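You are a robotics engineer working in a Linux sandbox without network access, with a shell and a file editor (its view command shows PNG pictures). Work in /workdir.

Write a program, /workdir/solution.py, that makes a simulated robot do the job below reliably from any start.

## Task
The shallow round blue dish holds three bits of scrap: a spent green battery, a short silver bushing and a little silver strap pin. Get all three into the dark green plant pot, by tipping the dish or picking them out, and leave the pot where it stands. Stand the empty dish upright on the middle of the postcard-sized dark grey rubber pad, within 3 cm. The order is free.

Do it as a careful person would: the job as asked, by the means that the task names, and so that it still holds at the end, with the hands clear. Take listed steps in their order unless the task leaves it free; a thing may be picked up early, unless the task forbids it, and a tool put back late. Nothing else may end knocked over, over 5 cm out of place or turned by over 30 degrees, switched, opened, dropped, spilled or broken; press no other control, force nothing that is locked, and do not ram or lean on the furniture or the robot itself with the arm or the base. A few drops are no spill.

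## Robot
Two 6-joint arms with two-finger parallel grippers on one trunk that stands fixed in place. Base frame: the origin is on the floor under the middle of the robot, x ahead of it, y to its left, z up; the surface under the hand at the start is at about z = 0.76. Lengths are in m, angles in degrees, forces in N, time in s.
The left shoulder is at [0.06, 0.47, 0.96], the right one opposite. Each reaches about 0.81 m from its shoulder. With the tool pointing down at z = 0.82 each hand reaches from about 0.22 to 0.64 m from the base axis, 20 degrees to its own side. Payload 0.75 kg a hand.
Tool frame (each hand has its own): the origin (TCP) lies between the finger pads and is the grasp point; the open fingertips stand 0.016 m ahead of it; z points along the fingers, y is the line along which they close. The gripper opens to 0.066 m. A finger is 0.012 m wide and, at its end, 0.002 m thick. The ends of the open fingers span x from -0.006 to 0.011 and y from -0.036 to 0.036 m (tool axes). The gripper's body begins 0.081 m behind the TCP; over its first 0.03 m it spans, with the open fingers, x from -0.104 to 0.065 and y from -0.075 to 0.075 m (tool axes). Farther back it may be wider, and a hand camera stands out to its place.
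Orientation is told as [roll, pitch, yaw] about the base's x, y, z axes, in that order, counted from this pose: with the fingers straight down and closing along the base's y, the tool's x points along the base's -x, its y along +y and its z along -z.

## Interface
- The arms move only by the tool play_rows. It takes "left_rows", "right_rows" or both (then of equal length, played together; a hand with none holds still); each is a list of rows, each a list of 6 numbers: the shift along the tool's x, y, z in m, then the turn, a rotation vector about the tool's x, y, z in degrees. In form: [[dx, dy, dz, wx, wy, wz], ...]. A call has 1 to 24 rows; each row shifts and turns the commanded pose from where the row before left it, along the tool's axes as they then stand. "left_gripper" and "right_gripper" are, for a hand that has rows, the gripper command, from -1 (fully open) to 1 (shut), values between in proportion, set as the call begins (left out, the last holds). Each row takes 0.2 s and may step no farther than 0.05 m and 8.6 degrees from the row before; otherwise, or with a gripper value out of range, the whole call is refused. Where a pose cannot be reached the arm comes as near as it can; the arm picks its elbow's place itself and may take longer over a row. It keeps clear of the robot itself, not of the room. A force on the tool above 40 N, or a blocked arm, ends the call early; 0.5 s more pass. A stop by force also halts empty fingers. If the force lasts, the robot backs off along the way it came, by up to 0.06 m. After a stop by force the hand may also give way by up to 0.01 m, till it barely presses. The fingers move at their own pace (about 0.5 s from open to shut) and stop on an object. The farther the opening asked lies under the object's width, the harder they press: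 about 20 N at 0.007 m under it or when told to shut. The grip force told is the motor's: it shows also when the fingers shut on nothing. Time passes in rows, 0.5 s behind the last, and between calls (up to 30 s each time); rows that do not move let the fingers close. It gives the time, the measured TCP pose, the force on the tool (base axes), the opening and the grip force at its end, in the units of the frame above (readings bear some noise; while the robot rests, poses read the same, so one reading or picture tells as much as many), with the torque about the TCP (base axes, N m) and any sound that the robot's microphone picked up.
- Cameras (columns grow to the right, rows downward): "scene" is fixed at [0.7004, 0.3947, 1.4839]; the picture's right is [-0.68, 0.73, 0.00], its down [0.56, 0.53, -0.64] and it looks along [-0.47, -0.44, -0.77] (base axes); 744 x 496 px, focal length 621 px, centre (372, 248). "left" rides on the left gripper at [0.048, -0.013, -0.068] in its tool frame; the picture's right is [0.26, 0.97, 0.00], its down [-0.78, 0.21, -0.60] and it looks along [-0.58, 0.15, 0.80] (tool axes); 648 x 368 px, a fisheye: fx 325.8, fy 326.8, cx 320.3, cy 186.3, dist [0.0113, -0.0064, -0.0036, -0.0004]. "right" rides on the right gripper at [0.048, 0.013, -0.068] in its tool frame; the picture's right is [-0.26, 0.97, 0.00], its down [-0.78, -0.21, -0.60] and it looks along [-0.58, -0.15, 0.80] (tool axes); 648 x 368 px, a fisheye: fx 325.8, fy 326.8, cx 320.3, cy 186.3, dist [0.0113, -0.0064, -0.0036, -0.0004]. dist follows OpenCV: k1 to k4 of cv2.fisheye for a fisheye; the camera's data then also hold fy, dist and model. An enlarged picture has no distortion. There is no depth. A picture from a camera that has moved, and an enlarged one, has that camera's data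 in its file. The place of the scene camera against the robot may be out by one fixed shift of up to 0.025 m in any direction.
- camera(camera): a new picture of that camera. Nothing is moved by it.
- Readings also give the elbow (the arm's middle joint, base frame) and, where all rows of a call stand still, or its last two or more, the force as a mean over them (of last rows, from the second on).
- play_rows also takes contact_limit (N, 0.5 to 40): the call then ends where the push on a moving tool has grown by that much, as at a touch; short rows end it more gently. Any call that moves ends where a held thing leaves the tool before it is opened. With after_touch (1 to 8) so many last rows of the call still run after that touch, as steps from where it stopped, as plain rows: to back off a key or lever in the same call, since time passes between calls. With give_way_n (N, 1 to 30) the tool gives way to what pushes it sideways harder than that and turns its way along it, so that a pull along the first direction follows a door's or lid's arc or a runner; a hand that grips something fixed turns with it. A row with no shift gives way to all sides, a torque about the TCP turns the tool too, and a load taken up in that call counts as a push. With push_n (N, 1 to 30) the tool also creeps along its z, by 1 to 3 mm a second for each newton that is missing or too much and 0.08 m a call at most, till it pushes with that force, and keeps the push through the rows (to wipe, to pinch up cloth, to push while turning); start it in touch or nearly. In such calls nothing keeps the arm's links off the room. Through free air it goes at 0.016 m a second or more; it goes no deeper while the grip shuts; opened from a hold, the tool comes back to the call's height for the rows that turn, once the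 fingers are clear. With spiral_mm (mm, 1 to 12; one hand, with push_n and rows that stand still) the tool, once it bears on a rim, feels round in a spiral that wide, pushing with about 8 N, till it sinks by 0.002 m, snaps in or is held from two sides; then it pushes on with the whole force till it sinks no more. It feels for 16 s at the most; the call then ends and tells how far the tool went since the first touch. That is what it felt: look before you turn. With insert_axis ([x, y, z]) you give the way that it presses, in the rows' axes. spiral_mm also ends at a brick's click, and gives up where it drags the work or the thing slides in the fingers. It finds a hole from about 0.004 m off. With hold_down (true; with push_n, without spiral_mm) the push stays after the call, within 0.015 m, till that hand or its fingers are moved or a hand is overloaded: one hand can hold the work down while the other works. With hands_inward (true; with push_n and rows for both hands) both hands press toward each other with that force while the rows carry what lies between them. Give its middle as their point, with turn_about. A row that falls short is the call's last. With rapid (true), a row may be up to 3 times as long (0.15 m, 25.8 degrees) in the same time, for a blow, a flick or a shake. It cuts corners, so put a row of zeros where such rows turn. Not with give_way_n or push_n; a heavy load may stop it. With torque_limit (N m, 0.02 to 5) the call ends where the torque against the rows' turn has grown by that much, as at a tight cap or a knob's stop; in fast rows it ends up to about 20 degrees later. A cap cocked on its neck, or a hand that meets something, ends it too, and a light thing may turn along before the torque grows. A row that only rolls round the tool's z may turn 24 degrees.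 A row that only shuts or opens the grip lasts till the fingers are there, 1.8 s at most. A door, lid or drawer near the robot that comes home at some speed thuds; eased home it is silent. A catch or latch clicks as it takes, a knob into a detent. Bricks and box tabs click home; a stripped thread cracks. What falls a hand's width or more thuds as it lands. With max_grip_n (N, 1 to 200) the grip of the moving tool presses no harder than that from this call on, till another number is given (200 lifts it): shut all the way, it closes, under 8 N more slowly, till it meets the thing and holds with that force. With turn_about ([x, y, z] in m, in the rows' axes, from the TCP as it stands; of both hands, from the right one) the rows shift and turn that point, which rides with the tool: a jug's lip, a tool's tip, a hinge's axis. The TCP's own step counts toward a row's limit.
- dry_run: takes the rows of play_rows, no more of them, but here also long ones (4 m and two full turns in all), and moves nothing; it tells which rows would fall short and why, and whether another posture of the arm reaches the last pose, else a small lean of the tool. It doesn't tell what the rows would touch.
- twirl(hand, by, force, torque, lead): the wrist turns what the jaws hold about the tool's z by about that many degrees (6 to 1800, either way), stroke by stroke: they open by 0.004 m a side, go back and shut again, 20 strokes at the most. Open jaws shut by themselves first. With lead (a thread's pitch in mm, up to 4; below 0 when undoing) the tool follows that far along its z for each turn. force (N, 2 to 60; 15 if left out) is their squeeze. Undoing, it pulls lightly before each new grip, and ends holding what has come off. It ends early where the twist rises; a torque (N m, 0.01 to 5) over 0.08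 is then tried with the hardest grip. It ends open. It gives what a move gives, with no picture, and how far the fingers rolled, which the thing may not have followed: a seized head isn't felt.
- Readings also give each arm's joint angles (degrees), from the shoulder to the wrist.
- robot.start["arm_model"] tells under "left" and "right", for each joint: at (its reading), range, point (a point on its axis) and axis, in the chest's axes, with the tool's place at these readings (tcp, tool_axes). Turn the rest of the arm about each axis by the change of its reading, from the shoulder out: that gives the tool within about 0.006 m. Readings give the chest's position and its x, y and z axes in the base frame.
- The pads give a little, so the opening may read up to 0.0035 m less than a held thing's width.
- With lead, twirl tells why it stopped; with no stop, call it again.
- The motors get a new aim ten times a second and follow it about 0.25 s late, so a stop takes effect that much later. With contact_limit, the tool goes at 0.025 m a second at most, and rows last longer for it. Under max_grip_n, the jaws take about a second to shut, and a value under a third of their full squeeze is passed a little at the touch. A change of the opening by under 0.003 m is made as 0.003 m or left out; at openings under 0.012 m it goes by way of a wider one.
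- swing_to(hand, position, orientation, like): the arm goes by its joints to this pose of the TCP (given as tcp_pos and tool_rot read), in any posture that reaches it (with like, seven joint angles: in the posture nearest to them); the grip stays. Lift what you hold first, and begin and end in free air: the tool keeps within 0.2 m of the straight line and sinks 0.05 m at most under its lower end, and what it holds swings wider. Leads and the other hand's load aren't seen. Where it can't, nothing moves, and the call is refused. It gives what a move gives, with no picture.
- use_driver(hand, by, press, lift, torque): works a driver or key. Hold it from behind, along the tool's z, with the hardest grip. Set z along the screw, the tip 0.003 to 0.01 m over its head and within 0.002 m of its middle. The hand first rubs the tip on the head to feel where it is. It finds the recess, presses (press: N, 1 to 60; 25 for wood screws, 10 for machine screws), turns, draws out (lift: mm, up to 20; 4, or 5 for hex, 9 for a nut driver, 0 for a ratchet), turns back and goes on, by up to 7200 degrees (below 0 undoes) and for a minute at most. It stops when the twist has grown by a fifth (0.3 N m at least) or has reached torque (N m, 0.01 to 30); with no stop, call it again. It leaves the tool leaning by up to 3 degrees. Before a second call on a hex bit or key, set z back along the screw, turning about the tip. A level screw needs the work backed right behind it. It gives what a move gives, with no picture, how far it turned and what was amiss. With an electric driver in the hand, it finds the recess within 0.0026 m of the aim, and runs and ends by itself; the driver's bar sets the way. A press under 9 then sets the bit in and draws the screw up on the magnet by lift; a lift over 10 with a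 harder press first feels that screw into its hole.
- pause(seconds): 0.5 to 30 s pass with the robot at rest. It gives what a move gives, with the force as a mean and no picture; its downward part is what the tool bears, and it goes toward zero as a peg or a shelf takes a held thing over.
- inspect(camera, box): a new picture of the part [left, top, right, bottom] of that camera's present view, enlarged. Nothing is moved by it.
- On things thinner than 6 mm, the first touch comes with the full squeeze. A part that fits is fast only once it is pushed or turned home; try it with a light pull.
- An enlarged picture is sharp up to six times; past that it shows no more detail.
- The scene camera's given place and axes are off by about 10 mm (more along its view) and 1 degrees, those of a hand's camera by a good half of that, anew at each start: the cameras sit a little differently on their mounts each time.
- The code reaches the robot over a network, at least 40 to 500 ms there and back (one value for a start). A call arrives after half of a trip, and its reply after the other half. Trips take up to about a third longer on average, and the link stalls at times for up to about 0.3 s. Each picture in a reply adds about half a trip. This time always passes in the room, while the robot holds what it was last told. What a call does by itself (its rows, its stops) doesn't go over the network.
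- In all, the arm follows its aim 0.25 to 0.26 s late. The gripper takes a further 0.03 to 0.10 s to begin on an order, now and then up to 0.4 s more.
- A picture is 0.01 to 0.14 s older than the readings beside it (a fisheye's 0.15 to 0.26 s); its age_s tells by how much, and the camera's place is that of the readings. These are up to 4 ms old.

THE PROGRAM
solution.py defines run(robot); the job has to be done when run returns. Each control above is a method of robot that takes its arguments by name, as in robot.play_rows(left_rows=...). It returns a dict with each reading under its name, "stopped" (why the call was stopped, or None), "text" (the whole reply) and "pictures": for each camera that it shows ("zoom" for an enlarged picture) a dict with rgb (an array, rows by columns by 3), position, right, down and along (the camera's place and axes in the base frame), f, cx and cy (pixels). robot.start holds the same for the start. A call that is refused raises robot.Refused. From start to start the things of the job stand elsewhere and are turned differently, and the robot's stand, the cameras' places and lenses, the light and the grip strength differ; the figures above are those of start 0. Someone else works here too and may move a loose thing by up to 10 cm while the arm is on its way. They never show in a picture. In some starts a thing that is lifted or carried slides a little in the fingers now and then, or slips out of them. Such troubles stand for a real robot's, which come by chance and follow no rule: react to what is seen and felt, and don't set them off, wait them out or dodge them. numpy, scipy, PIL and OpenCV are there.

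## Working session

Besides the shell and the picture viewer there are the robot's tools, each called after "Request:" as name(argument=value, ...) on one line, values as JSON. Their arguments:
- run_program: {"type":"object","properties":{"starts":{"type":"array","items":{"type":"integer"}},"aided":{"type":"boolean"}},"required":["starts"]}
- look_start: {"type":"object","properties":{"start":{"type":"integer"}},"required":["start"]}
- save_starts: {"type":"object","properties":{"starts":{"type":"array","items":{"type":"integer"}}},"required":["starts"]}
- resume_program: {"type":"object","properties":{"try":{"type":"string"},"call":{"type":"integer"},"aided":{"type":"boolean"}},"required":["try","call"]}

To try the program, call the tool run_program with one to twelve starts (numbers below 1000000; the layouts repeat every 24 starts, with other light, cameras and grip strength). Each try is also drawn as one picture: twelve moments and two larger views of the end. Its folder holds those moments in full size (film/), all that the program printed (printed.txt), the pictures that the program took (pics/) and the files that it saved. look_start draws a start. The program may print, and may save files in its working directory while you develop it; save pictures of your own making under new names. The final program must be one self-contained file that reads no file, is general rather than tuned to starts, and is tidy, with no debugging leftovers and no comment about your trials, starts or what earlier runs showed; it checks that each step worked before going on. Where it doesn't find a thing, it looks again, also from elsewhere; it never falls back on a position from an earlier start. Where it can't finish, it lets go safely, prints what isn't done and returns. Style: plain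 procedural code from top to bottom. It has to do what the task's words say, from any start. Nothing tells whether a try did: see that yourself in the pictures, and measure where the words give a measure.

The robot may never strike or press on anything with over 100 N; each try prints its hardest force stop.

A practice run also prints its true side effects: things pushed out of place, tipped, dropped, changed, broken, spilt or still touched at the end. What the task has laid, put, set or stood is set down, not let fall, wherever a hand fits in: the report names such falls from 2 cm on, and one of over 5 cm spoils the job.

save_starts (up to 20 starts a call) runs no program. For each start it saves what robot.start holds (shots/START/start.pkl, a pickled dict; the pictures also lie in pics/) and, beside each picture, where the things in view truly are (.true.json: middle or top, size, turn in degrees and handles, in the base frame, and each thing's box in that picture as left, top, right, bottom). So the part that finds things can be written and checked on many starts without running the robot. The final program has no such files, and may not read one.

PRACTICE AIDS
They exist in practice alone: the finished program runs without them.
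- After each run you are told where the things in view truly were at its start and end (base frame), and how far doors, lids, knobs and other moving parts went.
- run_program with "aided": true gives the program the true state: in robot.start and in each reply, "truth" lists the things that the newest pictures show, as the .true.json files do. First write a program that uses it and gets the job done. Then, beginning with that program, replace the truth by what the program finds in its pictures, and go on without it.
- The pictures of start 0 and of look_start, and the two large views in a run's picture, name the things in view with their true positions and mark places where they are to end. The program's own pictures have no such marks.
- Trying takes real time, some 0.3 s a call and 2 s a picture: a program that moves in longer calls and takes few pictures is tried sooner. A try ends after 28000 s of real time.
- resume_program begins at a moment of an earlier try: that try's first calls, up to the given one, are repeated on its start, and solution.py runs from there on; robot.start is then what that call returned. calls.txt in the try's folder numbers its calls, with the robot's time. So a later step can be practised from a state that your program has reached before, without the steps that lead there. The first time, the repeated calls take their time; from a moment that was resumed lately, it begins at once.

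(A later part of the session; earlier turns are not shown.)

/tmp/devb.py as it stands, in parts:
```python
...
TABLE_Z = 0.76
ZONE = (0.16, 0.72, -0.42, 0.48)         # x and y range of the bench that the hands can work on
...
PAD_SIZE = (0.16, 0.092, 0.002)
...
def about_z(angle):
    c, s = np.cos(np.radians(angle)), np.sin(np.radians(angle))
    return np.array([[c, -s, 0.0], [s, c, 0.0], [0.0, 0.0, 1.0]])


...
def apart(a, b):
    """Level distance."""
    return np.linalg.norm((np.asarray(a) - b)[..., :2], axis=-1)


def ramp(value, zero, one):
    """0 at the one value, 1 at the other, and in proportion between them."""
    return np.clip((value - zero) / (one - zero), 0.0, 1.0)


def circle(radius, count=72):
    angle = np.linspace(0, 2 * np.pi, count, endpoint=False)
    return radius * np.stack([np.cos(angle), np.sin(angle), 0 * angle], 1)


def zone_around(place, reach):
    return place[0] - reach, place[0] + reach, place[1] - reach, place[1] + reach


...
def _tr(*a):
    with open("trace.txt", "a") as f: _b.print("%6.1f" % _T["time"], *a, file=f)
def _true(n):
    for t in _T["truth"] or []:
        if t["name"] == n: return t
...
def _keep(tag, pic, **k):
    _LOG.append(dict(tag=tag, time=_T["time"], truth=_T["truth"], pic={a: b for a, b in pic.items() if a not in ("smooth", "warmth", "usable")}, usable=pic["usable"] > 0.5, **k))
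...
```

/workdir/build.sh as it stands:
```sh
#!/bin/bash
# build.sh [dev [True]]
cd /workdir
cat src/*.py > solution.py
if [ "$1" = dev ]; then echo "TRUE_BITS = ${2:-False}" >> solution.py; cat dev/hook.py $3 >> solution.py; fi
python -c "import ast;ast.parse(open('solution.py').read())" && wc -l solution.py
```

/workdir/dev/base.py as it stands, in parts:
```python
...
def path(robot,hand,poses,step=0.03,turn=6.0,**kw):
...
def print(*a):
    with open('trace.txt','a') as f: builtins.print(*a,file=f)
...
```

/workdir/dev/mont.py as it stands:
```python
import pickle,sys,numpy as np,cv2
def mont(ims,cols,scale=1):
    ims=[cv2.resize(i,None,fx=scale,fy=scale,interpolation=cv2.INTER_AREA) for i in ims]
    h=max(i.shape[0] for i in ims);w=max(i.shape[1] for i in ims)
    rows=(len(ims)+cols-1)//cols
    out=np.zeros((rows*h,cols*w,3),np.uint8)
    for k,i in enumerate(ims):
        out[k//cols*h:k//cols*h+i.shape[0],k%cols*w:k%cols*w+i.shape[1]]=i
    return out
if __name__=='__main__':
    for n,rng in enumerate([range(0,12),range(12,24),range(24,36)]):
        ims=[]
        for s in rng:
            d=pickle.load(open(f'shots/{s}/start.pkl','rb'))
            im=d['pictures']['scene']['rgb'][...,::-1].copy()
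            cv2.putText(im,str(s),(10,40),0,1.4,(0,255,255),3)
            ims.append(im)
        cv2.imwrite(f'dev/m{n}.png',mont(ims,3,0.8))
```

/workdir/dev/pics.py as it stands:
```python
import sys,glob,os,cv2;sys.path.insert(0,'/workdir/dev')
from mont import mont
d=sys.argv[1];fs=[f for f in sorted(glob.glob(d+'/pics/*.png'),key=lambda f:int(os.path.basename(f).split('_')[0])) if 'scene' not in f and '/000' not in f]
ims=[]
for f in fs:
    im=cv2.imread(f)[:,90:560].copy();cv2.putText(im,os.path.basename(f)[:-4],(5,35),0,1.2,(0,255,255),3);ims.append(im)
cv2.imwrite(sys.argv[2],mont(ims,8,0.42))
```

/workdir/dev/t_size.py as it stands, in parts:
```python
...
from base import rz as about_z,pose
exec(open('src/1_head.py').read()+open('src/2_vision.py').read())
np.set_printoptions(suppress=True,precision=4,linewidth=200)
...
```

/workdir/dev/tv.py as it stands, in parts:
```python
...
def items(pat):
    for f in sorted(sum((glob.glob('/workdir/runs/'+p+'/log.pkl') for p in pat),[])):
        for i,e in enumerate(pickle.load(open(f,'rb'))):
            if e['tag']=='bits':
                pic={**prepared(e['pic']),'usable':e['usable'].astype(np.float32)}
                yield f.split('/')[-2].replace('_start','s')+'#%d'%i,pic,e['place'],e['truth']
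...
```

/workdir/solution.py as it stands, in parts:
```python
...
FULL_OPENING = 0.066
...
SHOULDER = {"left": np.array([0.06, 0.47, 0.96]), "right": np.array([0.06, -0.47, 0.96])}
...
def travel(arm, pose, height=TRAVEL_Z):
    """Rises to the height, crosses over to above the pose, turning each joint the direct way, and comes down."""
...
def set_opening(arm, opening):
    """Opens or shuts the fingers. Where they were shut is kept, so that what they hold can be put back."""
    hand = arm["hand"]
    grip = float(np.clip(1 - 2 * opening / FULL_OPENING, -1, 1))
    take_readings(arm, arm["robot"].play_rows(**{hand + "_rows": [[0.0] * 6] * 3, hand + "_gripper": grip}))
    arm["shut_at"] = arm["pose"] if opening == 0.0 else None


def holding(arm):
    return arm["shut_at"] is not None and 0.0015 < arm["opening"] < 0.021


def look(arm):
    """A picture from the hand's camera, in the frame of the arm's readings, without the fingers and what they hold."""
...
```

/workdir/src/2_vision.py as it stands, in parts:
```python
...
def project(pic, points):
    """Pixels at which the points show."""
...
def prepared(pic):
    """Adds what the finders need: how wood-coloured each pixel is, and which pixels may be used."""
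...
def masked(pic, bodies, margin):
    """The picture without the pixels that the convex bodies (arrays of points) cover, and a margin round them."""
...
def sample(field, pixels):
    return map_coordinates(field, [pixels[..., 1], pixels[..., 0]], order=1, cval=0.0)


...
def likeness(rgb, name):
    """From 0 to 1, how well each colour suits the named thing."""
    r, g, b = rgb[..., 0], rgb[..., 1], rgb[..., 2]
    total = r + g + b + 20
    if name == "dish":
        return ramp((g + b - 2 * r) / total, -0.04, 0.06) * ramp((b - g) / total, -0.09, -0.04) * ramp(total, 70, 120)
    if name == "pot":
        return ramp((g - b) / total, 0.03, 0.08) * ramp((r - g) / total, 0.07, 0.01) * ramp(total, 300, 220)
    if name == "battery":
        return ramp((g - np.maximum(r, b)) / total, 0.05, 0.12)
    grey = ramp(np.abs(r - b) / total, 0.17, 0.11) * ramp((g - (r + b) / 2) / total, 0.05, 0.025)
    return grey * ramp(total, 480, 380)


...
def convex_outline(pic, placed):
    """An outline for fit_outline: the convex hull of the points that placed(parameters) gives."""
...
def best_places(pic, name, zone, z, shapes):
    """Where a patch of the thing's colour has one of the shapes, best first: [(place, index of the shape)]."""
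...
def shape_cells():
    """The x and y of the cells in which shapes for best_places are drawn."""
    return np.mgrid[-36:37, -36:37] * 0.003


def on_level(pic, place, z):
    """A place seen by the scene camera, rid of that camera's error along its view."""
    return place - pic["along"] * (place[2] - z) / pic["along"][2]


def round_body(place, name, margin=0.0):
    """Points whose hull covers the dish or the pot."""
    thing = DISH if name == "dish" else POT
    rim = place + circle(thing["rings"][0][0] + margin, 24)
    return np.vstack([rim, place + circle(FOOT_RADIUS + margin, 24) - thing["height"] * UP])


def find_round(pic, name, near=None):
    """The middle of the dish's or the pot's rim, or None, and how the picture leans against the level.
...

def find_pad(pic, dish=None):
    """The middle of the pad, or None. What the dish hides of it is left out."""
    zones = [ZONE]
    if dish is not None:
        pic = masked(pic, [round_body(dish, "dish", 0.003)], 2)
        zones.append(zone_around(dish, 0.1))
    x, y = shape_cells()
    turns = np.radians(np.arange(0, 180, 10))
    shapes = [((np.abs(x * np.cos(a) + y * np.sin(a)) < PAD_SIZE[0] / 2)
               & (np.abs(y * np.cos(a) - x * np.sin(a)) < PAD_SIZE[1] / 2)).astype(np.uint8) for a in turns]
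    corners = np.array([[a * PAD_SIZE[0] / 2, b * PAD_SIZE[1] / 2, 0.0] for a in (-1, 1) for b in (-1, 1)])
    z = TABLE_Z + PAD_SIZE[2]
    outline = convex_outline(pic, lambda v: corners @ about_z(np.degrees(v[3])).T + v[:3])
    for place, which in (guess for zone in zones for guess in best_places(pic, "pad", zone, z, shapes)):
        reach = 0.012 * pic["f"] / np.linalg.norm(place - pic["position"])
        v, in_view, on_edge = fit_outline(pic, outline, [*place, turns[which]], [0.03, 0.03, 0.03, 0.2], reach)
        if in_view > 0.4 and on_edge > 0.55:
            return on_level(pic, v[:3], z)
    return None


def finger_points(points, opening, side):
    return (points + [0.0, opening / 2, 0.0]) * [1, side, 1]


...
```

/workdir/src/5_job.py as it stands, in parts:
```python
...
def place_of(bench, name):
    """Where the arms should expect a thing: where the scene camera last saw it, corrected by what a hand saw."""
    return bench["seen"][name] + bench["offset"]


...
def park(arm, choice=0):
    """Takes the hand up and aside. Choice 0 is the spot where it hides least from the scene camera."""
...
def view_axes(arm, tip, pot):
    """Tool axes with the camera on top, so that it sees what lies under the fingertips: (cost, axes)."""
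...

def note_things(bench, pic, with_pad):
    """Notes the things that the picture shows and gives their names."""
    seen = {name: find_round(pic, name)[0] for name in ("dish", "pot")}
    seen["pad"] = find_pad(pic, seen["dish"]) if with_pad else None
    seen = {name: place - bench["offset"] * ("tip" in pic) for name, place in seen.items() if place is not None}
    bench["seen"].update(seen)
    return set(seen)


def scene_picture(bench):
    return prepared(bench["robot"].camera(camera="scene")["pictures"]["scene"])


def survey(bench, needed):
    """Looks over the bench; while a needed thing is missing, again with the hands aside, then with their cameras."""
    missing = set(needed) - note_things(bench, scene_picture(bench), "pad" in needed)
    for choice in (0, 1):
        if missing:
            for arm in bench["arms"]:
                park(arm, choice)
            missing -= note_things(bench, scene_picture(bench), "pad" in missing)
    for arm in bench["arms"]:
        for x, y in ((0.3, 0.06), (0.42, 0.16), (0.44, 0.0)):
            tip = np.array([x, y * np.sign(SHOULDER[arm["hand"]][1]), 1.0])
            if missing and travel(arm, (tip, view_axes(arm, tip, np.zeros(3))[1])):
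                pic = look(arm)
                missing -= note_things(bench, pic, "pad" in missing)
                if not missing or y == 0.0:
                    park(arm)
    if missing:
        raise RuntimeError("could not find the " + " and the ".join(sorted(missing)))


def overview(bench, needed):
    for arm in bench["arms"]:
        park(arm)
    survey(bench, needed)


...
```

View /workdir/dev/c.png

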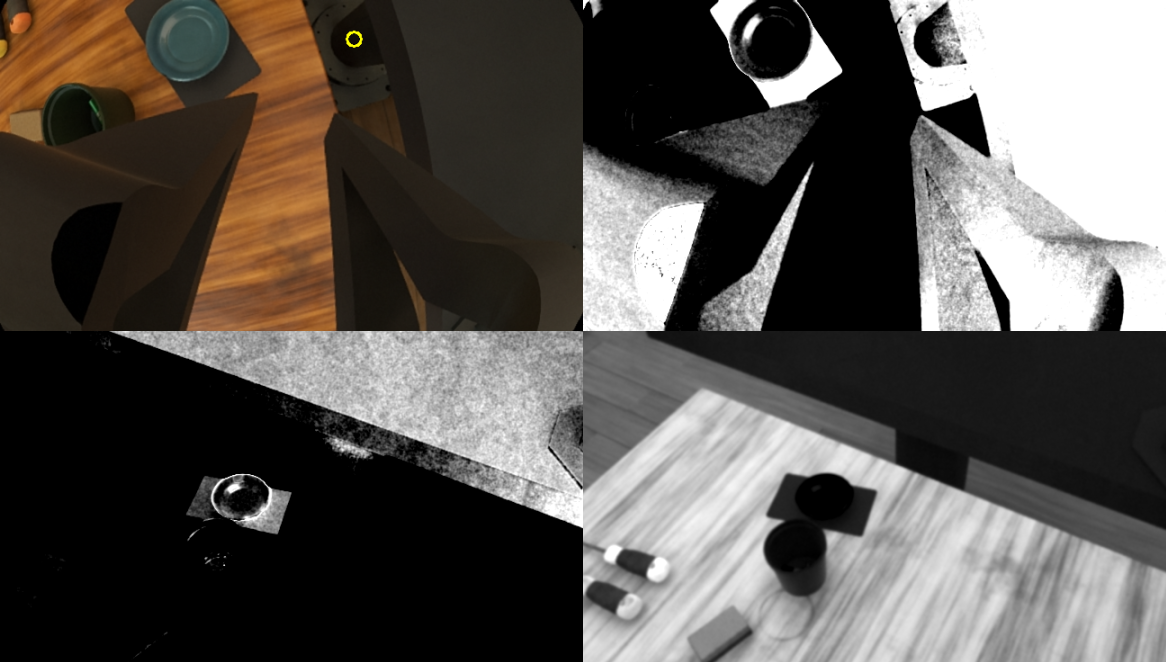

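```bash
cd /workdir && cat runs/031*/printed.txt; python - <<'E'
p='src/2_vision.py';s=open(p).read()
i=s.index('def find_pad(');j=s.index('def finger_points(')
s=s[:i]+'''def find_pad(pic, things):
    """The middle of the pad, or None. things tells where dish and pot are; what they hide of it is left out."""
    pic = masked(pic, [round_body(place, name, 0.003) for name, place in things.items()], 2)
    zones = [ZONE] + [zone_around(place, 0.1) for place in things.values()]
    x, y = shape_cells()
    turns = np.radians(np.arange(0, 180, 10))
    shapes = [((np.abs(x * np.cos(a) + y * np.sin(a)) < PAD_SIZE[0] / 2)
               & (np.abs(y * np.cos(a) - x * np.sin(a)) < PAD_SIZE[1] / 2)).astype(np.uint8) for a in turns]
    corners = np.array([[a * PAD_SIZE[0] / 2, b * PAD_SIZE[1] / 2, 0.0] for a in (-1, 1) for b in (-1, 1)])
    z = TABLE_Z + PAD_SIZE[2]
    outline = convex_outline(pic, lambda v: corners @ about_z(np.degrees(v[3])).T + v[:3])
    for place, which in (guess for zone in zones for guess in best_places(pic, "pad", zone, z, shapes)):
        reach = 0.012 * pic["f"] / np.linalg.norm(place - pic["position"])
        v, in_view, on_edge = fit_outline(pic, outline, [*place, turns[which]], [0.03, 0.03, 0.03, 0.2], reach)
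        pixels_at, normals = outline(v)
        if in_view > 0.4 and on_edge > 0.7 and share_of_wood(pic, pixels_at(v) + 0.5 * reach * normals) > 0.65:
            return on_level(pic, v[:3], z)
    return None


def share_of_wood(pic, pixels):
    """How many of the usable pixels show the bench. It tells the pad from the robot's foot, which is grey too."""
    usable = sample(pic["usable"], pixels) > 0.99
    return (usable & (sample(pic["warmth"], pixels) > 0.5)).sum() / max(usable.sum(), 1)


'''+s[j:]
old='''    grey = ramp(np.abs(r - b) / total, 0.17, 0.11) * ramp((g - (r + b) / 2) / total, 0.05, 0.025)'''
assert old in s
s=s.replace(old,'''    grey = ramp(np.abs(r - b) / total, 0.25, 0.19) * ramp((g - (r + b) / 2) / total, 0.05, 0.025)''')
open(p,'w').write(s)
p='src/5_job.py';s=open(p).read()
old='''    seen = {name: find_round(pic, name)[0] for name in ("dish", "pot")}
    seen["pad"] = find_pad(pic, seen["dish"]) if with_pad else None
'''
new='''    seen = {name: place for name in ("dish", "pot") if (place := find_round(pic, name)[0]) is not None}
    seen["pad"] = find_pad(pic, seen) if with_pad else None
'''
assert old in s
open(p,'w').write(s.replace(old,new))
E
cat > dev/t_pad.py <<'E'
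# collects every pad candidate with its evidence: dev/padc.pkl
import sys,glob,json,os,pickle
import cv2;cv2.setNumThreads(1)
exec(''.join(open(f).read() for f in sorted(glob.glob('/workdir/src/*.py'))))
from multiprocessing import Pool
def load(f):
    p={k:(np.array(v) if k in('position','right','down','along') else v) for k,v in json.load(open(f)).items()}
    p['rgb']=cv2.imread(f[:-5]+'.png')[...,::-1];return prepared(p)
C=[];_f=fit_outline
def fit_outline(pic,outline,guess,spread,reach):
    v,a,b=_f(pic,outline,guess,spread,reach)
    if len(guess)==4:
        pa,n=outline(v);C.append((on_level(pic,v[:3],0.762),a,b,share_of_wood(pic,pa(v)+0.5*reach*n)))
    return v,a,b
def cands(p):
    things={n:q for n in('dish','pot') if (q:=find_round(p,n)[0]) is not None};C.clear()
    r=find_pad(p,things);return r,list(C),things
def one(d):
    key=lambda f:int(os.path.basename(f).split('_')[0])
    fs=sorted(glob.glob(d+'/pics/*scene.json'),key=key);out=[];ref=None
    last=d+'/pics/163_scene.json' if d.endswith('031_start151') else fs[-1]
    for tag,f in [('first',fs[1]),('mid',fs[4]),('last',last)]:
        p=load(f);r,c,th=cands(p)
        if ref is None:
            ref=r
            u=project(p,ref+circle(0.02,12));col=np.mean([p['smooth'][int(a[1]),int(a[0])] for a in u],0)
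        out.append((tag,d[-12:],os.path.basename(f),r,ref,c,col))
    return out
def hand(f):
    out=[];L=pickle.load(open(f,'rb'));seen=set()
    ref=[np.array(t['centre']) for e in L for t in e['truth'] or [] if t['name']=='parts pad']
    if not ref: return out
    for i,e in enumerate(L):
        if 'tip' in e['pic'] and e['pic']['tip'][2]>0.885 and e['time'] not in seen:
            seen.add(e['time']);p={**prepared(e['pic']),'usable':e['usable'].astype(np.float32)}
            if len(seen)%2: continue
            r,c,_=cands(p);out.append(('hand',f.split('/')[-2],i,r,ref[0],c,None))
    return out
if __name__=='__main__':
    ds=[d for r in ('018','020','021','025','027','029','031') for d in sorted(glob.glob('/workdir/runs/%s_start*'%r))]
    with Pool(2) as P: R=sum(P.map(one,ds,1),[])+sum(P.map(hand,sorted(glob.glob('/workdir/runs/02[68]*/log.pkl')+glob.glob('/workdir/runs/030*/log.pkl')),1),[])
    pickle.dump(R,open('/workdir/dev/padc.pkl','wb'))
E
cat > dev/t_pad2.py <<'E'
import pickle,numpy as np
np.set_printoptions(suppress=True,precision=2)
R=pickle.load(open('/workdir/dev/padc.pkl','rb'))
ap=lambda a,b:np.linalg.norm((a-b)[:2])
col=np.array([r[6] for r in R if r[0]=='first']);t=col.sum(1)+20
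print('pad (r-b)/t',np.percentile((col[:,0]-col[:,2])/t,[0,5,50,95,100]),'green',np.percentile((col[:,1]-(col[:,0]+col[:,2])/2)/t,[0,50,100]).round(3)*100,'total',np.percentile(t,[0,50,100]))
for tag in('first','mid','last','hand'):
    Q=[r for r in R if r[0]==tag];tol=0.035 if tag=='hand' else 0.006
    print(tag,len(Q),'none',sum(r[3] is None for r in Q),'wrong',[(r[1],r[2],round(ap(r[3],r[4]),3)) for r in Q if r[3] is not None and ap(r[3],r[4])>tol])
    T=np.array([r[5][-1][1:] for r in Q if r[3] is not None]);print('  accepted in_view/on_edge/wood min',T.min(0),'5%',np.percentile(T,5,axis=0))
    F=[(round(c[2],2),round(c[1],2),round(c[3],2),r[1],r[2],c[0][:2].round(2)) for r in Q for c in r[5] if ap(c[0],r[4])>tol and c[1]>0.4]
    print('  false',len(F),sorted(F,key=lambda f:-f[0])[:4])
    if tag in('first','last'): print('  missed',[(r[1],[np.round(c[1:],2) for c in r[5] if ap(c[0],r[4])<0.01]) for r in Q if r[3] is None],'tries',np.bincount([len(r[5]) for r in Q]))
E
time python dev/t_pad.py && python dev/t_pad2.py
```

```text
Stopped: could not find the dish
Not done: the dish is not known to stand on the middle of the pad.
pad (r-b)/t [0.03 0.05 0.07 0.11 0.15] green [-1.9  0.1  1.2] total [175.   204.14 270.  ]
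first 75 none 0 wrong []
  accepted in_view/on_edge/wood min [0.76 0.81 0.75] 5% [0.82 0.86 0.8 ]
  false 0 []
  missed [] tries [ 0 75]
mid 75 none 21 wrong []
  accepted in_view/on_edge/wood min [0.77 0.71 0.71] 5% [0.83 0.74 0.73]
  false 90 [(np.float64(0.54), np.float64(1.0), np.float64(0.55), '/021_start59', '052_scene.json', array([0.31, 0.11])), (np.float64(0.53), np.float64(0.69), np.float64(0.77), '/021_start58', '052_scene.json', array([ 0.32, -0.24])), (np.float64(0.48), np.float64(1.0), np.float64(0.41), '/018_start48', '077_scene.json', array([ 0.17, -0.01])), (np.float64(0.48), np.float64(0.5), np.float64(0.93), '/018_start49', '081_scene.json', array([ 0.62, -0.27]))]
last 75 none 0 wrong []
  accepted in_view/on_edge/wood min [0.57 0.86 0.72] 5% [0.63 0.89 0.79]
  false 11 [(np.float64(0.5), np.float64(1.0), np.float64(0.39), '027_start132', '142_scene.json', array([0.19, 0.01])), (np.float64(0.41), np.float64(1.0), np.float64(0.49), '027_start121', '143_scene.json', array([ 0.21, -0.09])), (np.float64(0.38), np.float64(1.0), np.float64(0.38), '/021_start53', '140_scene.json', array([0.16, 0.09])), (np.float64(0.38), np.float64(1.0), np.float64(0.28), '027_start125', '144_scene.json', array([0.14, 0.02]))]
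  missed [] tries [ 0 65  9  1]
hand 106 none 52 wrong [('026_start25', 119, np.float64(0.04)), ('026_start25', 146, np.float64(0.522)), ('026_start27', 37, np.float64(0.406)), ('028_start24', 21, np.float64(0.402))]
  accepted in_view/on_edge/wood min [0.43 0.7  0.67] 5% [0.44 0.73 0.69]
  false 91 [(np.float64(0.91), np.float64(0.82), np.float64(0.48), '026_start25', 17, array([ 0.49, -0.39])), (np.float64(0.86), np.float64(0.73), np.float64(0.48), '026_start25', 17, array([ 0.5 , -0.39])), (np.float64(0.82), np.float64(1.0), np.float64(0.43), '028_start25', 22, array([ 0.48, -0.4 ])), (np.float64(0.77), np.float64(0.44), np.float64(1.0), '028_start24', 21, array([0.69, 0.1 ]))]
real	3m51.215s
user	7m24.673s
sys	0m5.401s
```

```bash
cd /workdir && cat > /tmp/t3.py <<'E'
import sys;sys.path.insert(0,'/workdir/dev')
from v import *
np.set_printoptions(suppress=True,precision=2)
R=pickle.load(open('/workdir/dev/padc.pkl','rb'));ims=[]
for r in R:
    if r[0]=='hand':
        for c in r[5]:
            if apart(c[0],r[4])>0.035 and c[1]>0.4 and c[2]>0.66:
                print(r[1],r[2],c[0],np.array(c[1:]))
                e=load(r[1])[r[2]];im=e['pic']['rgb'][...,::-1].copy();cv2.circle(im,tuple(project(e['pic'],c[0]).round().astype(int)),12,(0,255,255),2)
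                cv2.putText(im,'%s %d %.2f %.2f %.2f'%(r[1],r[2],*c[1:]),(5,360),0,0.7,(0,255,255),2);ims.append(im)
cv2.imwrite('/workdir/dev/c.png',mont(ims[:9],3,0.62))
E
python /tmp/t3.py
```

```text
026_start25 9 [0.72 0.09 0.76] [0.52 0.69 0.96]
026_start25 17 [ 0.49 -0.39  0.76] [0.82 0.91 0.48]
026_start25 17 [ 0.44 -0.4   0.76] [1.   0.67 0.42]
026_start25 17 [ 0.5  -0.39  0.76] [0.73 0.86 0.48]
026_start25 119 [0.27 0.05 0.76] [0.44 0.75 0.77]
026_start25 146 [ 0.58 -0.41  0.76] [0.44 0.74 0.78]
026_start27 37 [0.71 0.11 0.76] [0.56 0.7  0.96]
028_start24 21 [0.69 0.1  0.76] [0.44 0.77 1.  ]
028_start25 22 [ 0.55 -0.4   0.76] [0.96 0.73 0.45]
028_start25 22 [ 0.48 -0.4   0.76] [1.   0.82 0.43]
028_start25 22 [ 0.59 -0.39  0.76] [0.66 0.7  0.43]
```

View /workdir/dev/c.png

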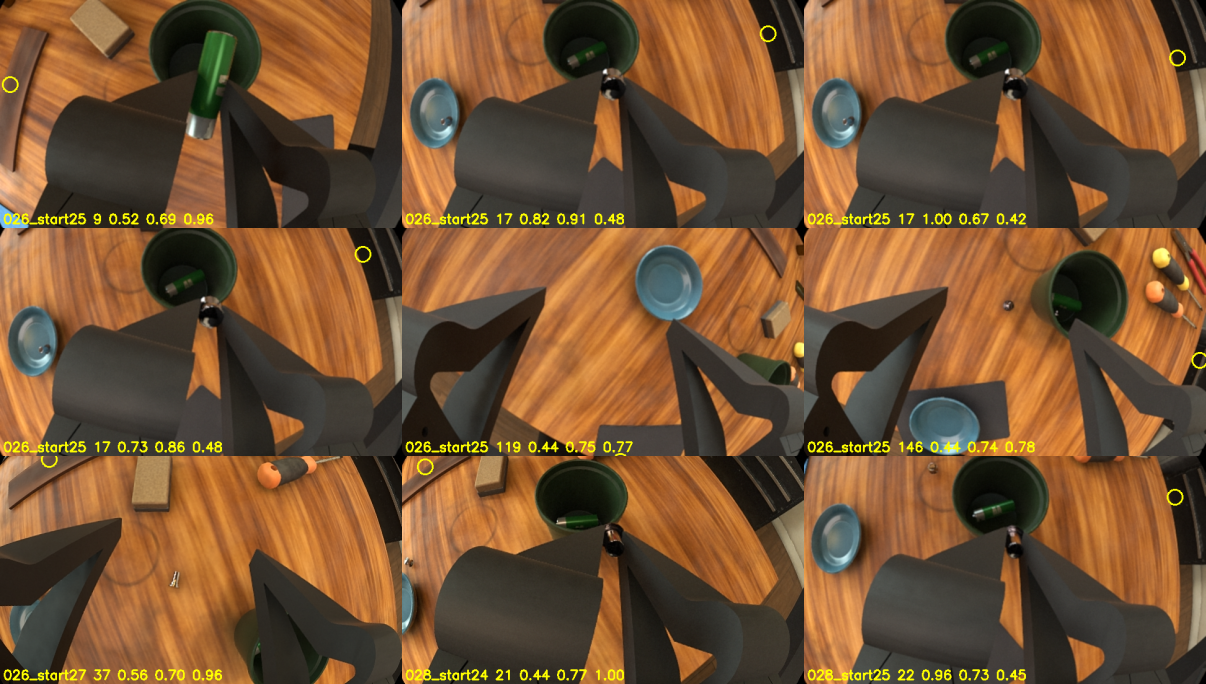

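```bash
cd /workdir && python - <<'E'
p='src/2_vision.py';s=open(p).read()
i=s.index('def find_pad(');j=s.index('def finger_points(')
s=s[:i]+'''def find_pad(whole, things):
    """The middle of the pad, or None. things tells where dish and pot are; what they hide of it is left out.

    The robot's foot is grey too, so a pad counts only if it lies wholly in the picture and has wood round it.
    """
    pic = masked(whole, [round_body(place, name, 0.003) for name, place in things.items()], 2)
    zones = [ZONE] + [zone_around(place, 0.1) for place in things.values()]
    x, y = shape_cells()
    turns = np.radians(np.arange(0, 180, 10))
    shapes = [((np.abs(x * np.cos(a) + y * np.sin(a)) < PAD_SIZE[0] / 2)
               & (np.abs(y * np.cos(a) - x * np.sin(a)) < PAD_SIZE[1] / 2)).astype(np.uint8) for a in turns]
    corners = np.array([[a * PAD_SIZE[0] / 2, b * PAD_SIZE[1] / 2, 0.0] for a in (-1, 1) for b in (-1, 1)])
    z = TABLE_Z + PAD_SIZE[2]
    outline = convex_outline(pic, lambda v: corners @ about_z(np.degrees(v[3])).T + v[:3])
    for place, which in (guess for zone in zones for guess in best_places(pic, "pad", zone, z, shapes)):
        reach = 0.012 * pic["f"] / np.linalg.norm(place - pic["position"])
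        v, in_view, on_edge = fit_outline(pic, outline, [*place, turns[which]], [0.03, 0.03, 0.03, 0.2], reach)
        pixels_at, normals = outline(v)
        around = pixels_at(v) + 0.5 * reach * normals
        usable = sample(pic["usable"], around) > 0.99
        wood = (usable & (sample(pic["warmth"], around) > 0.5)).sum() / max(usable.sum(), 1)
        if in_view > 0.4 and on_edge > 0.75 and wood > 0.6 and sample(whole["usable"], pixels_at(v)).mean() > 0.8:
            return on_level(pic, v[:3], z)
    return None


'''+s[j:]
open(p,'w').write(s)
p='src/5_job.py';s=open(p).read()
i=s.index('def note_things(');j=s.index('def scene_picture(')
s=s[:i]+'''def note_things(bench, pic, missing):
    """Notes the things that the picture shows and gives their names. A hand's picture adds only the missing ones."""
    seen = {name: place for name in ("dish", "pot") if (place := find_round(pic, name)[0]) is not None}
    if "pad" in missing and (place := find_pad(pic, seen)) is not None:
        seen["pad"] = place
    if "tip" in pic:
        if missing == {"pad"} and "dish" in seen and apart(seen["dish"], place_of(bench, "dish")) < 0.08:
            bench["offset"] = seen["dish"] - bench["seen"]["dish"]
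        seen = {name: seen[name] - bench["offset"] for name in missing & set(seen)}
    bench["seen"].update(seen)
    return set(seen)


'''+s[j:]
i=s.index('def survey(');j=s.index('def overview(')
s=s[:i]+'''def survey(bench, needed):
    """Looks over the bench; while a needed thing is missing, again with the hands aside, then with their cameras."""
    missing = set(needed) - note_things(bench, scene_picture(bench), needed)
    for choice in (0, 1):
        if missing:
            for arm in bench["arms"]:
                park(arm, choice)
            missing -= note_things(bench, scene_picture(bench), missing)
    for arm in bench["arms"]:
        if missing:
            if not holding(arm):
                set_opening(arm, FULL_OPENING)
            for x, y in ((0.3, 0.06), (0.32, 0.2), (0.44, 0.16), (0.44, 0.0), (0.32, -0.08)):
                tip = np.array([x, y * np.sign(SHOULDER[arm["hand"]][1]), 1.0])
                if missing and travel(arm, (tip, view_axes(arm, tip, np.zeros(3))[1])):
                    missing -= note_things(bench, look(arm), missing)
            park(arm)
    if missing:
        raise RuntimeError("could not find the " + " and the ".join(sorted(missing)))


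'''+s[j:]
open(p,'w').write(s)
E
./build.sh; awk 'length>120' solution.py
cat > dev/t_false.py <<'E'
# false dishes, pots and pads in all scene pictures and in the hands' views from above
import sys,glob,json,os,pickle
import cv2;cv2.setNumThreads(1)
exec(''.join(open(f).read() for f in sorted(glob.glob('/workdir/src/*.py'))))
np.set_printoptions(suppress=True,precision=3)
from multiprocessing import Pool
def load(f):
    p={k:(np.array(v) if k in('position','right','down','along') else v) for k,v in json.load(open(f)).items()}
    p['rgb']=cv2.imread(f[:-5]+'.png')[...,::-1];return prepared(p)
def things(p,pad):
    t={n:q for n in('dish','pot') if (q:=find_round(p,n)[0]) is not None}
    if pad and (q:=find_pad(p,t)) is not None: t['pad']=q
    return t
def one(d):
    fs=sorted(glob.glob(d+'/pics/*scene.json'),key=lambda f:int(os.path.basename(f).split('_')[0]))
    if d.endswith('031_start151'): fs=[f for f in fs if int(os.path.basename(f)[:3])<168]
    ref=things(load(fs[1]),True);out=[]
    if len(ref)<3: return [('nofirst',d,list(ref))]
    for f in fs[2:]:
        t=things(load(f),f==fs[-1]);out.append(('n',))
        if f==fs[-1] and len(t)<3: out.append(('nolast',d[-12:],list(t)))
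        for n,q in t.items():
            if min(apart(q,ref[n]),apart(q,ref['pad']) if n=='dish' else 1)>0.025: out.append(('scene',d[-12:],os.path.basename(f),n,q,ref[n]))
    return out
def hand(f):
    out=[];L=pickle.load(open(f,'rb'));seen=set();T={}
    for i,e in enumerate(L):
        for t in e['truth'] or []: T[t['name']]=np.array(t['centre'])
        if 'tip' in e['pic'] and e['pic']['tip'][2]>0.885 and e['time'] not in seen:
            seen.add(e['time']);p={**prepared(e['pic']),'usable':e['usable'].astype(np.float32)};out.append(('h',))
            for n,q in things(p,True).items():
                r=T[{'dish':'pick dish','pot':'plant pot','pad':'parts pad'}[n]];out.append(('h'+n,))
                if apart(q,r)>0.04: out.append(('hand',f.split('/')[-2],i,n,q,r))
    return out
if __name__=='__main__':
    ds=[d for r in ('018','020','021','025','027','029','031') for d in sorted(glob.glob('/workdir/runs/%s_start*'%r))]
    with Pool(2) as P: R=sum(P.map(one,ds,1),[])+sum(P.map(hand,sorted(glob.glob('/workdir/runs/02[68]*/log.pkl')+glob.glob('/workdir/runs/030*/log.pkl')),1),[])
    from collections import Counter;print(Counter(r[0] for r in R));[print(*r) for r in R if len(r)>1]
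E
time python dev/t_false.py
```

```text
1179 solution.py
Counter({'n': 746, 'h': 219, 'hdish': 146, 'hpot': 110, 'hpad': 24, 'scene': 4, 'hand': 1})
scene 031_start150 124_scene.json dish [0.517 0.176 0.783] [0.495 0.158 0.783]
scene 031_start150 145_scene.json dish [0.3   0.123 0.783] [0.495 0.158 0.783]
scene 031_start150 151_scene.json dish [0.3   0.123 0.783] [0.495 0.158 0.783]
scene 031_start150 154_scene.json dish [0.3   0.123 0.783] [0.495 0.158 0.783]
hand 026_start25 124 dish [0.69  0.319 0.789] [0.498 0.18  0.772]
real	6m55.311s
user	13m5.099s
sys	0m16.388s
```

```bash
cd /workdir && cat > dev/h_nopad.py <<'E'

_fpad = find_pad
_P = {"n": 0}
def find_pad(pic, things):
    if "tip" in pic:
        r = _fpad(pic, things); _keep("hand pad", pic); _tr("HANDPAD", r, list(things), (_true("parts pad") or {}).get("centre")); return r
    _P["n"] += 1
    if _P["n"] == 1: _P["first"] = int(pic["rgb"].sum()) % 3 > 0
    return _fpad(pic, things) if _P["first"] and _P["n"] <= 2 else None
E
./build.sh dev False dev/h_nopad.py; python dev/pics.py runs/031_start150 dev/p150.png; python dev/pics.py runs/031_start145 dev/p145.png; python dev/chk.py runs/031_start*
```

```text
1286 solution.py
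```

Request:
run_program(starts=[151,139,147,154,156,133], aided=true)

```text
start 151: the program ran to its end; ended at 371 s after 181 calls; force stops 0; side effects: none; picture: runs/032_start151/film.png
truly, at the start (base frame, m): aa battery middle [0.512, 0.18, 0.774], turned -90.0 degrees; plant pot middle [0.491, 0.014, 0.803], turned 156.0 degrees; tuner bushing middle [0.484, 0.164, 0.775], turned -90.0 degrees; strap pin middle [0.484, 0.196, 0.772], turned -90.0 degrees; pick dish middle [0.5, 0.18, 0.772], turned -90.0 degrees; parts pad middle [0.369, -0.033, 0.761], turned -76.0 degrees; sanding block middle [0.62, -0.03, 0.773], turned -20.0 degrees; cross screwdriver middle [0.6, -0.26, 0.775], turned -82.0 degrees; flat screwdriver middle [0.655, -0.26, 0.775], turned -86.0 degrees
truly, at the end (base frame, m): aa battery middle [0.497, 0.014, 0.771], turned -79.0 degrees; plant pot middle [0.491, 0.013, 0.803], turned 156.0 degrees; tuner bushing middle [0.479, 0.023, 0.769], turned 1.0 degrees; strap pin middle [0.506, -0.007, 0.782], turned 19.0 degrees; pick dish middle [0.358, -0.041, 0.774], turned -88.0 degrees; parts pad middle [0.369, -0.033, 0.761], turned -76.0 degrees; guitar pick middle [0.581, 0.608, 0.761], turned 60.0 degrees

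start 139: the program ran to its end; ended at 332 s after 145 calls; force stops 0; side effects: none; picture: runs/032_start139/film.png
truly, at the start (base frame, m): aa battery middle [0.462, 0.03, 0.774], turned -90.0 degrees; plant pot middle [0.466, -0.152, 0.803], turned -3.0 degrees; tuner bushing middle [0.434, 0.014, 0.775], turned -90.0 degrees; strap pin middle [0.434, 0.046, 0.772], turned -90.0 degrees; pick dish middle [0.45, 0.03, 0.772], turned -90.0 degrees; parts pad middle [0.311, -0.13, 0.761], turned 118.0 degrees; sanding block middle [0.57, -0.18, 0.773], turned -20.0 degrees; cross screwdriver middle [0.55, -0.41, 0.775], turned -82.0 degrees; buffing cloth middle [0.603, 0.228, 0.763], its own corners [[0.496, 0.325, 0.763], [0.504, 0.128, 0.763], [0.703, 0.135, 0.763], [0.695, 0.332, 0.763]], 100% lying open; flat screwdriver middle [0.605, -0.41, 0.775], turned -86.0 degrees
truly, at the end (base frame, m): aa battery middle [0.474, -0.147, 0.771], turned -75.0 degrees; plant pot middle [0.465, -0.151, 0.803], turned -3.0 degrees; tuner bushing middle [0.462, -0.167, 0.769], turned -91.0 degrees; pick dish middle [0.311, -0.128, 0.774], turned -111.0 degrees; parts pad middle [0.311, -0.13, 0.761], turned 118.0 degrees; guitar pick middle [0.531, 0.458, 0.761], turned 60.0 degrees; cross screwdriver middle [0.55, -0.41, 0.775], turned -82.0 degrees; guitar pick middle [0.533, 0.584, 0.761], turned -40.0 degrees; guitar pick middle [0.559, 0.528, 0.761], turned 10.0 degrees; flat screwdriver middle [0.605, -0.41, 0.775], turned -86.0 degrees
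truly, parts that move: polisher switch turns from -24 (shut) to 24 (open) degrees: -24 at the start, -24 to -24 on the way, -24 at the end

start 147: the program ran to its end; ended at 279 s after 132 calls; force stops 0; side effects: none; picture: runs/032_start147/film.png
truly, at the start (base frame, m): aa battery middle [0.512, 0.18, 0.774], turned -90.0 degrees; plant pot middle [0.405, -0.093, 0.803], turned 51.0 degrees; tuner bushing middle [0.484, 0.164, 0.775], turned -90.0 degrees; strap pin middle [0.484, 0.196, 0.772], turned -90.0 degrees; pick dish middle [0.5, 0.18, 0.772], turned -90.0 degrees; parts pad middle [0.316, 0.192, 0.761], turned 178.0 degrees; sanding block middle [0.62, -0.03, 0.773], turned -20.0 degrees; cross screwdriver middle [0.6, -0.26, 0.775], turned -82.0 degrees; flat screwdriver middle [0.655, -0.26, 0.775], turned -86.0 degrees
truly, at the end (base frame, m): aa battery middle [0.401, -0.098, 0.771], turned -83.0 degrees; plant pot middle [0.405, -0.094, 0.803], turned 51.0 degrees; tuner bushing middle [0.422, -0.1, 0.772], turned 129.0 degrees; strap pin middle [0.417, -0.112, 0.77], turned 88.0 degrees; pick dish middle [0.316, 0.2, 0.774], turned -137.0 degrees; parts pad middle [0.316, 0.192, 0.761], turned 178.0 degrees; guitar pick middle [0.581, 0.608, 0.761], turned 60.0 degrees

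start 154: the program ran to its end; ended at 372 s after 168 calls; force stops 0; side effects: none; picture: runs/032_start154/film.png
truly, at the start (base frame, m): aa battery middle [0.462, 0.03, 0.774], turned -90.0 degrees; plant pot middle [0.458, -0.089, 0.803], turned -116.0 degrees; tuner bushing middle [0.434, 0.014, 0.775], turned -90.0 degrees; strap pin middle [0.434, 0.046, 0.772], turned -90.0 degrees; pick dish middle [0.45, 0.03, 0.772], turned -90.0 degrees; parts pad middle [0.312, -0.17, 0.761], turned 103.0 degrees; sanding block middle [0.57, -0.18, 0.773], turned -20.0 degrees
truly, at the end (base frame, m): aa battery middle [0.465, -0.088, 0.771], turned -69.0 degrees; plant pot middle [0.458, -0.09, 0.803], turned -116.0 degrees; tuner bushing middle [0.456, -0.112, 0.769], turned -131.0 degrees; pick dish middle [0.31, -0.172, 0.774], turned -51.0 degrees; parts pad middle [0.312, -0.17, 0.761], turned 103.0 degrees; cross screwdriver middle [0.55, -0.41, 0.775], turned -82.0 degrees; guitar pick middle [0.533, 0.584, 0.761], turned -40.0 degrees; flat screwdriver middle [0.605, -0.41, 0.775], turned -86.0 degrees; guitar pick middle [0.56, 0.528, 0.761], turned 10.0 degrees; guitar pick middle [0.531, 0.458, 0.761], turned 60.0 degrees

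start 156: the program ran to its end; ended at 327 s after 151 calls; force stops 0; side effects: none; picture: runs/032_start156/film.png
truly, at the start (base frame, m): aa battery middle [0.512, 0.18, 0.774], turned -90.0 degrees; plant pot middle [0.508, -0.071, 0.803], turned -127.0 degrees; tuner bushing middle [0.484, 0.164, 0.775], turned -90.0 degrees; strap pin middle [0.484, 0.196, 0.772], turned -90.0 degrees; pick dish middle [0.5, 0.18, 0.772], turned -90.0 degrees; parts pad middle [0.344, 0.201, 0.761], turned -64.0 degrees; sanding block middle [0.62, -0.03, 0.773], turned -20.0 degrees; cross screwdriver middle [0.6, -0.26, 0.775], turned -82.0 degrees; flat screwdriver middle [0.655, -0.26, 0.775], turned -86.0 degrees
truly, at the end (base frame, m): aa battery middle [0.503, -0.071, 0.771], turned -74.0 degrees; plant pot middle [0.508, -0.074, 0.803], turned -127.0 degrees; tuner bushing middle [0.522, -0.086, 0.769], turned 164.0 degrees; pick dish middle [0.344, 0.198, 0.774], turned -133.0 degrees; parts pad middle [0.344, 0.201, 0.761], turned -64.0 degrees; guitar pick middle [0.581, 0.608, 0.761], turned 60.0 degrees
truly, parts that move: polisher switch turns from -24 (shut) to 24 (open) degrees: -24 at the start, -24 to -24 on the way, -24 at the end

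start 133: the program ran to its end; ended at 294 s after 135 calls; force stops 0; side effects: none; picture: runs/032_start133/film.png
truly, at the start (base frame, m): aa battery middle [0.462, 0.13, 0.774], turned -90.0 degrees; plant pot middle [0.404, -0.155, 0.803], turned 179.0 degrees; tuner bushing middle [0.434, 0.114, 0.775], turned -90.0 degrees; strap pin middle [0.434, 0.146, 0.772], turned -90.0 degrees; pick dish middle [0.45, 0.13, 0.772], turned -90.0 degrees; parts pad middle [0.286, 0.016, 0.761], turned 150.0 degrees; sanding block middle [0.57, -0.08, 0.773], turned -20.0 degrees
truly, at the end (base frame, m): aa battery middle [0.402, -0.159, 0.771], turned -69.0 degrees; plant pot middle [0.404, -0.155, 0.803], turned 179.0 degrees; pick dish middle [0.287, 0.008, 0.774], turned -111.0 degrees; parts pad middle [0.286, 0.016, 0.761], turned 150.0 degrees; guitar pick middle [0.531, 0.558, 0.761], turned 60.0 degrees; cross screwdriver middle [0.55, -0.31, 0.775], turned -82.0 degrees; guitar pick middle [0.56, 0.628, 0.761], turned 10.0 degrees; guitar pick middle [0.533, 0.684, 0.761], turned -40.0 degrees; buffing cloth middle [0.603, 0.328, 0.763], its own corners [[0.496, 0.424, 0.763], [0.504, 0.228, 0.763], [0.703, 0.235, 0.763], [0.695, 0.432, 0.763]], 100% lying open; flat screwdriver middle [0.605, -0.31, 0.775], turned -86.0 degrees
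```

```bash
cd /workdir && for d in runs/032_start*; do echo "== $d $(cat $d/printed.txt)"; grep -E "HANDPAD|carry_dish ->|dish_on_pad" $d/trace.txt | sed -E 's/^ *[0-9.]* //; s/ \[.dish.*//; s/ \[.pot.*//; s/HANDPAD //; s/ -> None//' | tr '\n' ';' | cut -c1-420; echo; done; ./build.sh; python - <<'E'
import cv2,numpy as np
a=cv2.imread('/workdir/dev/p150.png');b=cv2.imread('/workdir/dev/p145.png');print(a.shape,b.shape)
cv2.imwrite('/workdir/dev/c.png',cv2.resize(np.vstack([a,b]),None,fx=0.85,fy=0.85,interpolation=cv2.INTER_AREA))
cv2.imwrite('/workdir/dev/d.png',cv2.resize(cv2.imread('/workdir/dev/a.png'),None,fx=0.7,fy=0.7,interpolation=cv2.INTER_AREA))
E
```

```text
== runs/032_start133 
dish_on_pad -> False;carry_dish;[0.293  0.0339 0.762 ];dish_on_pad -> True;

== runs/032_start139 
dish_on_pad -> False;carry_dish;None [] [0.311, -0.13, 0.761];None [] [0.311, -0.13, 0.761];None [] [0.311, -0.13, 0.761];[ 0.3011 -0.1202  0.762 ];dish_on_pad -> True;

== runs/032_start147 
dish_on_pad -> False;carry_dish;[0.3009 0.1863 0.762 ];dish_on_pad -> True;

== runs/032_start151 
dish_on_pad -> False;carry_dish;None;None;None [] [0.369, -0.033, 0.761];[ 0.3562 -0.0397  0.762 ];dish_on_pad -> False;carry_dish;None;None;None [] [0.369, -0.033, 0.761];[ 0.3564 -0.0398  0.762 ];dish_on_pad -> True;

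== runs/032_start154 
dish_on_pad -> False;carry_dish;None;None [] [0.312, -0.17, 0.761];None [] [0.312, -0.17, 0.761];None;None;[ 0.3222 -0.1813  0.762 ];dish_on_pad -> True;

== runs/032_start156 
[0.3294 0.1946 0.762 ];[0.3289 0.1938 0.762 ];dish_on_pad -> False;carry_dish;[0.3286 0.1937 0.762 ];dish_on_pad -> True;

1179 solution.py
(620, 1576, 3) (620, 1576, 3)
```

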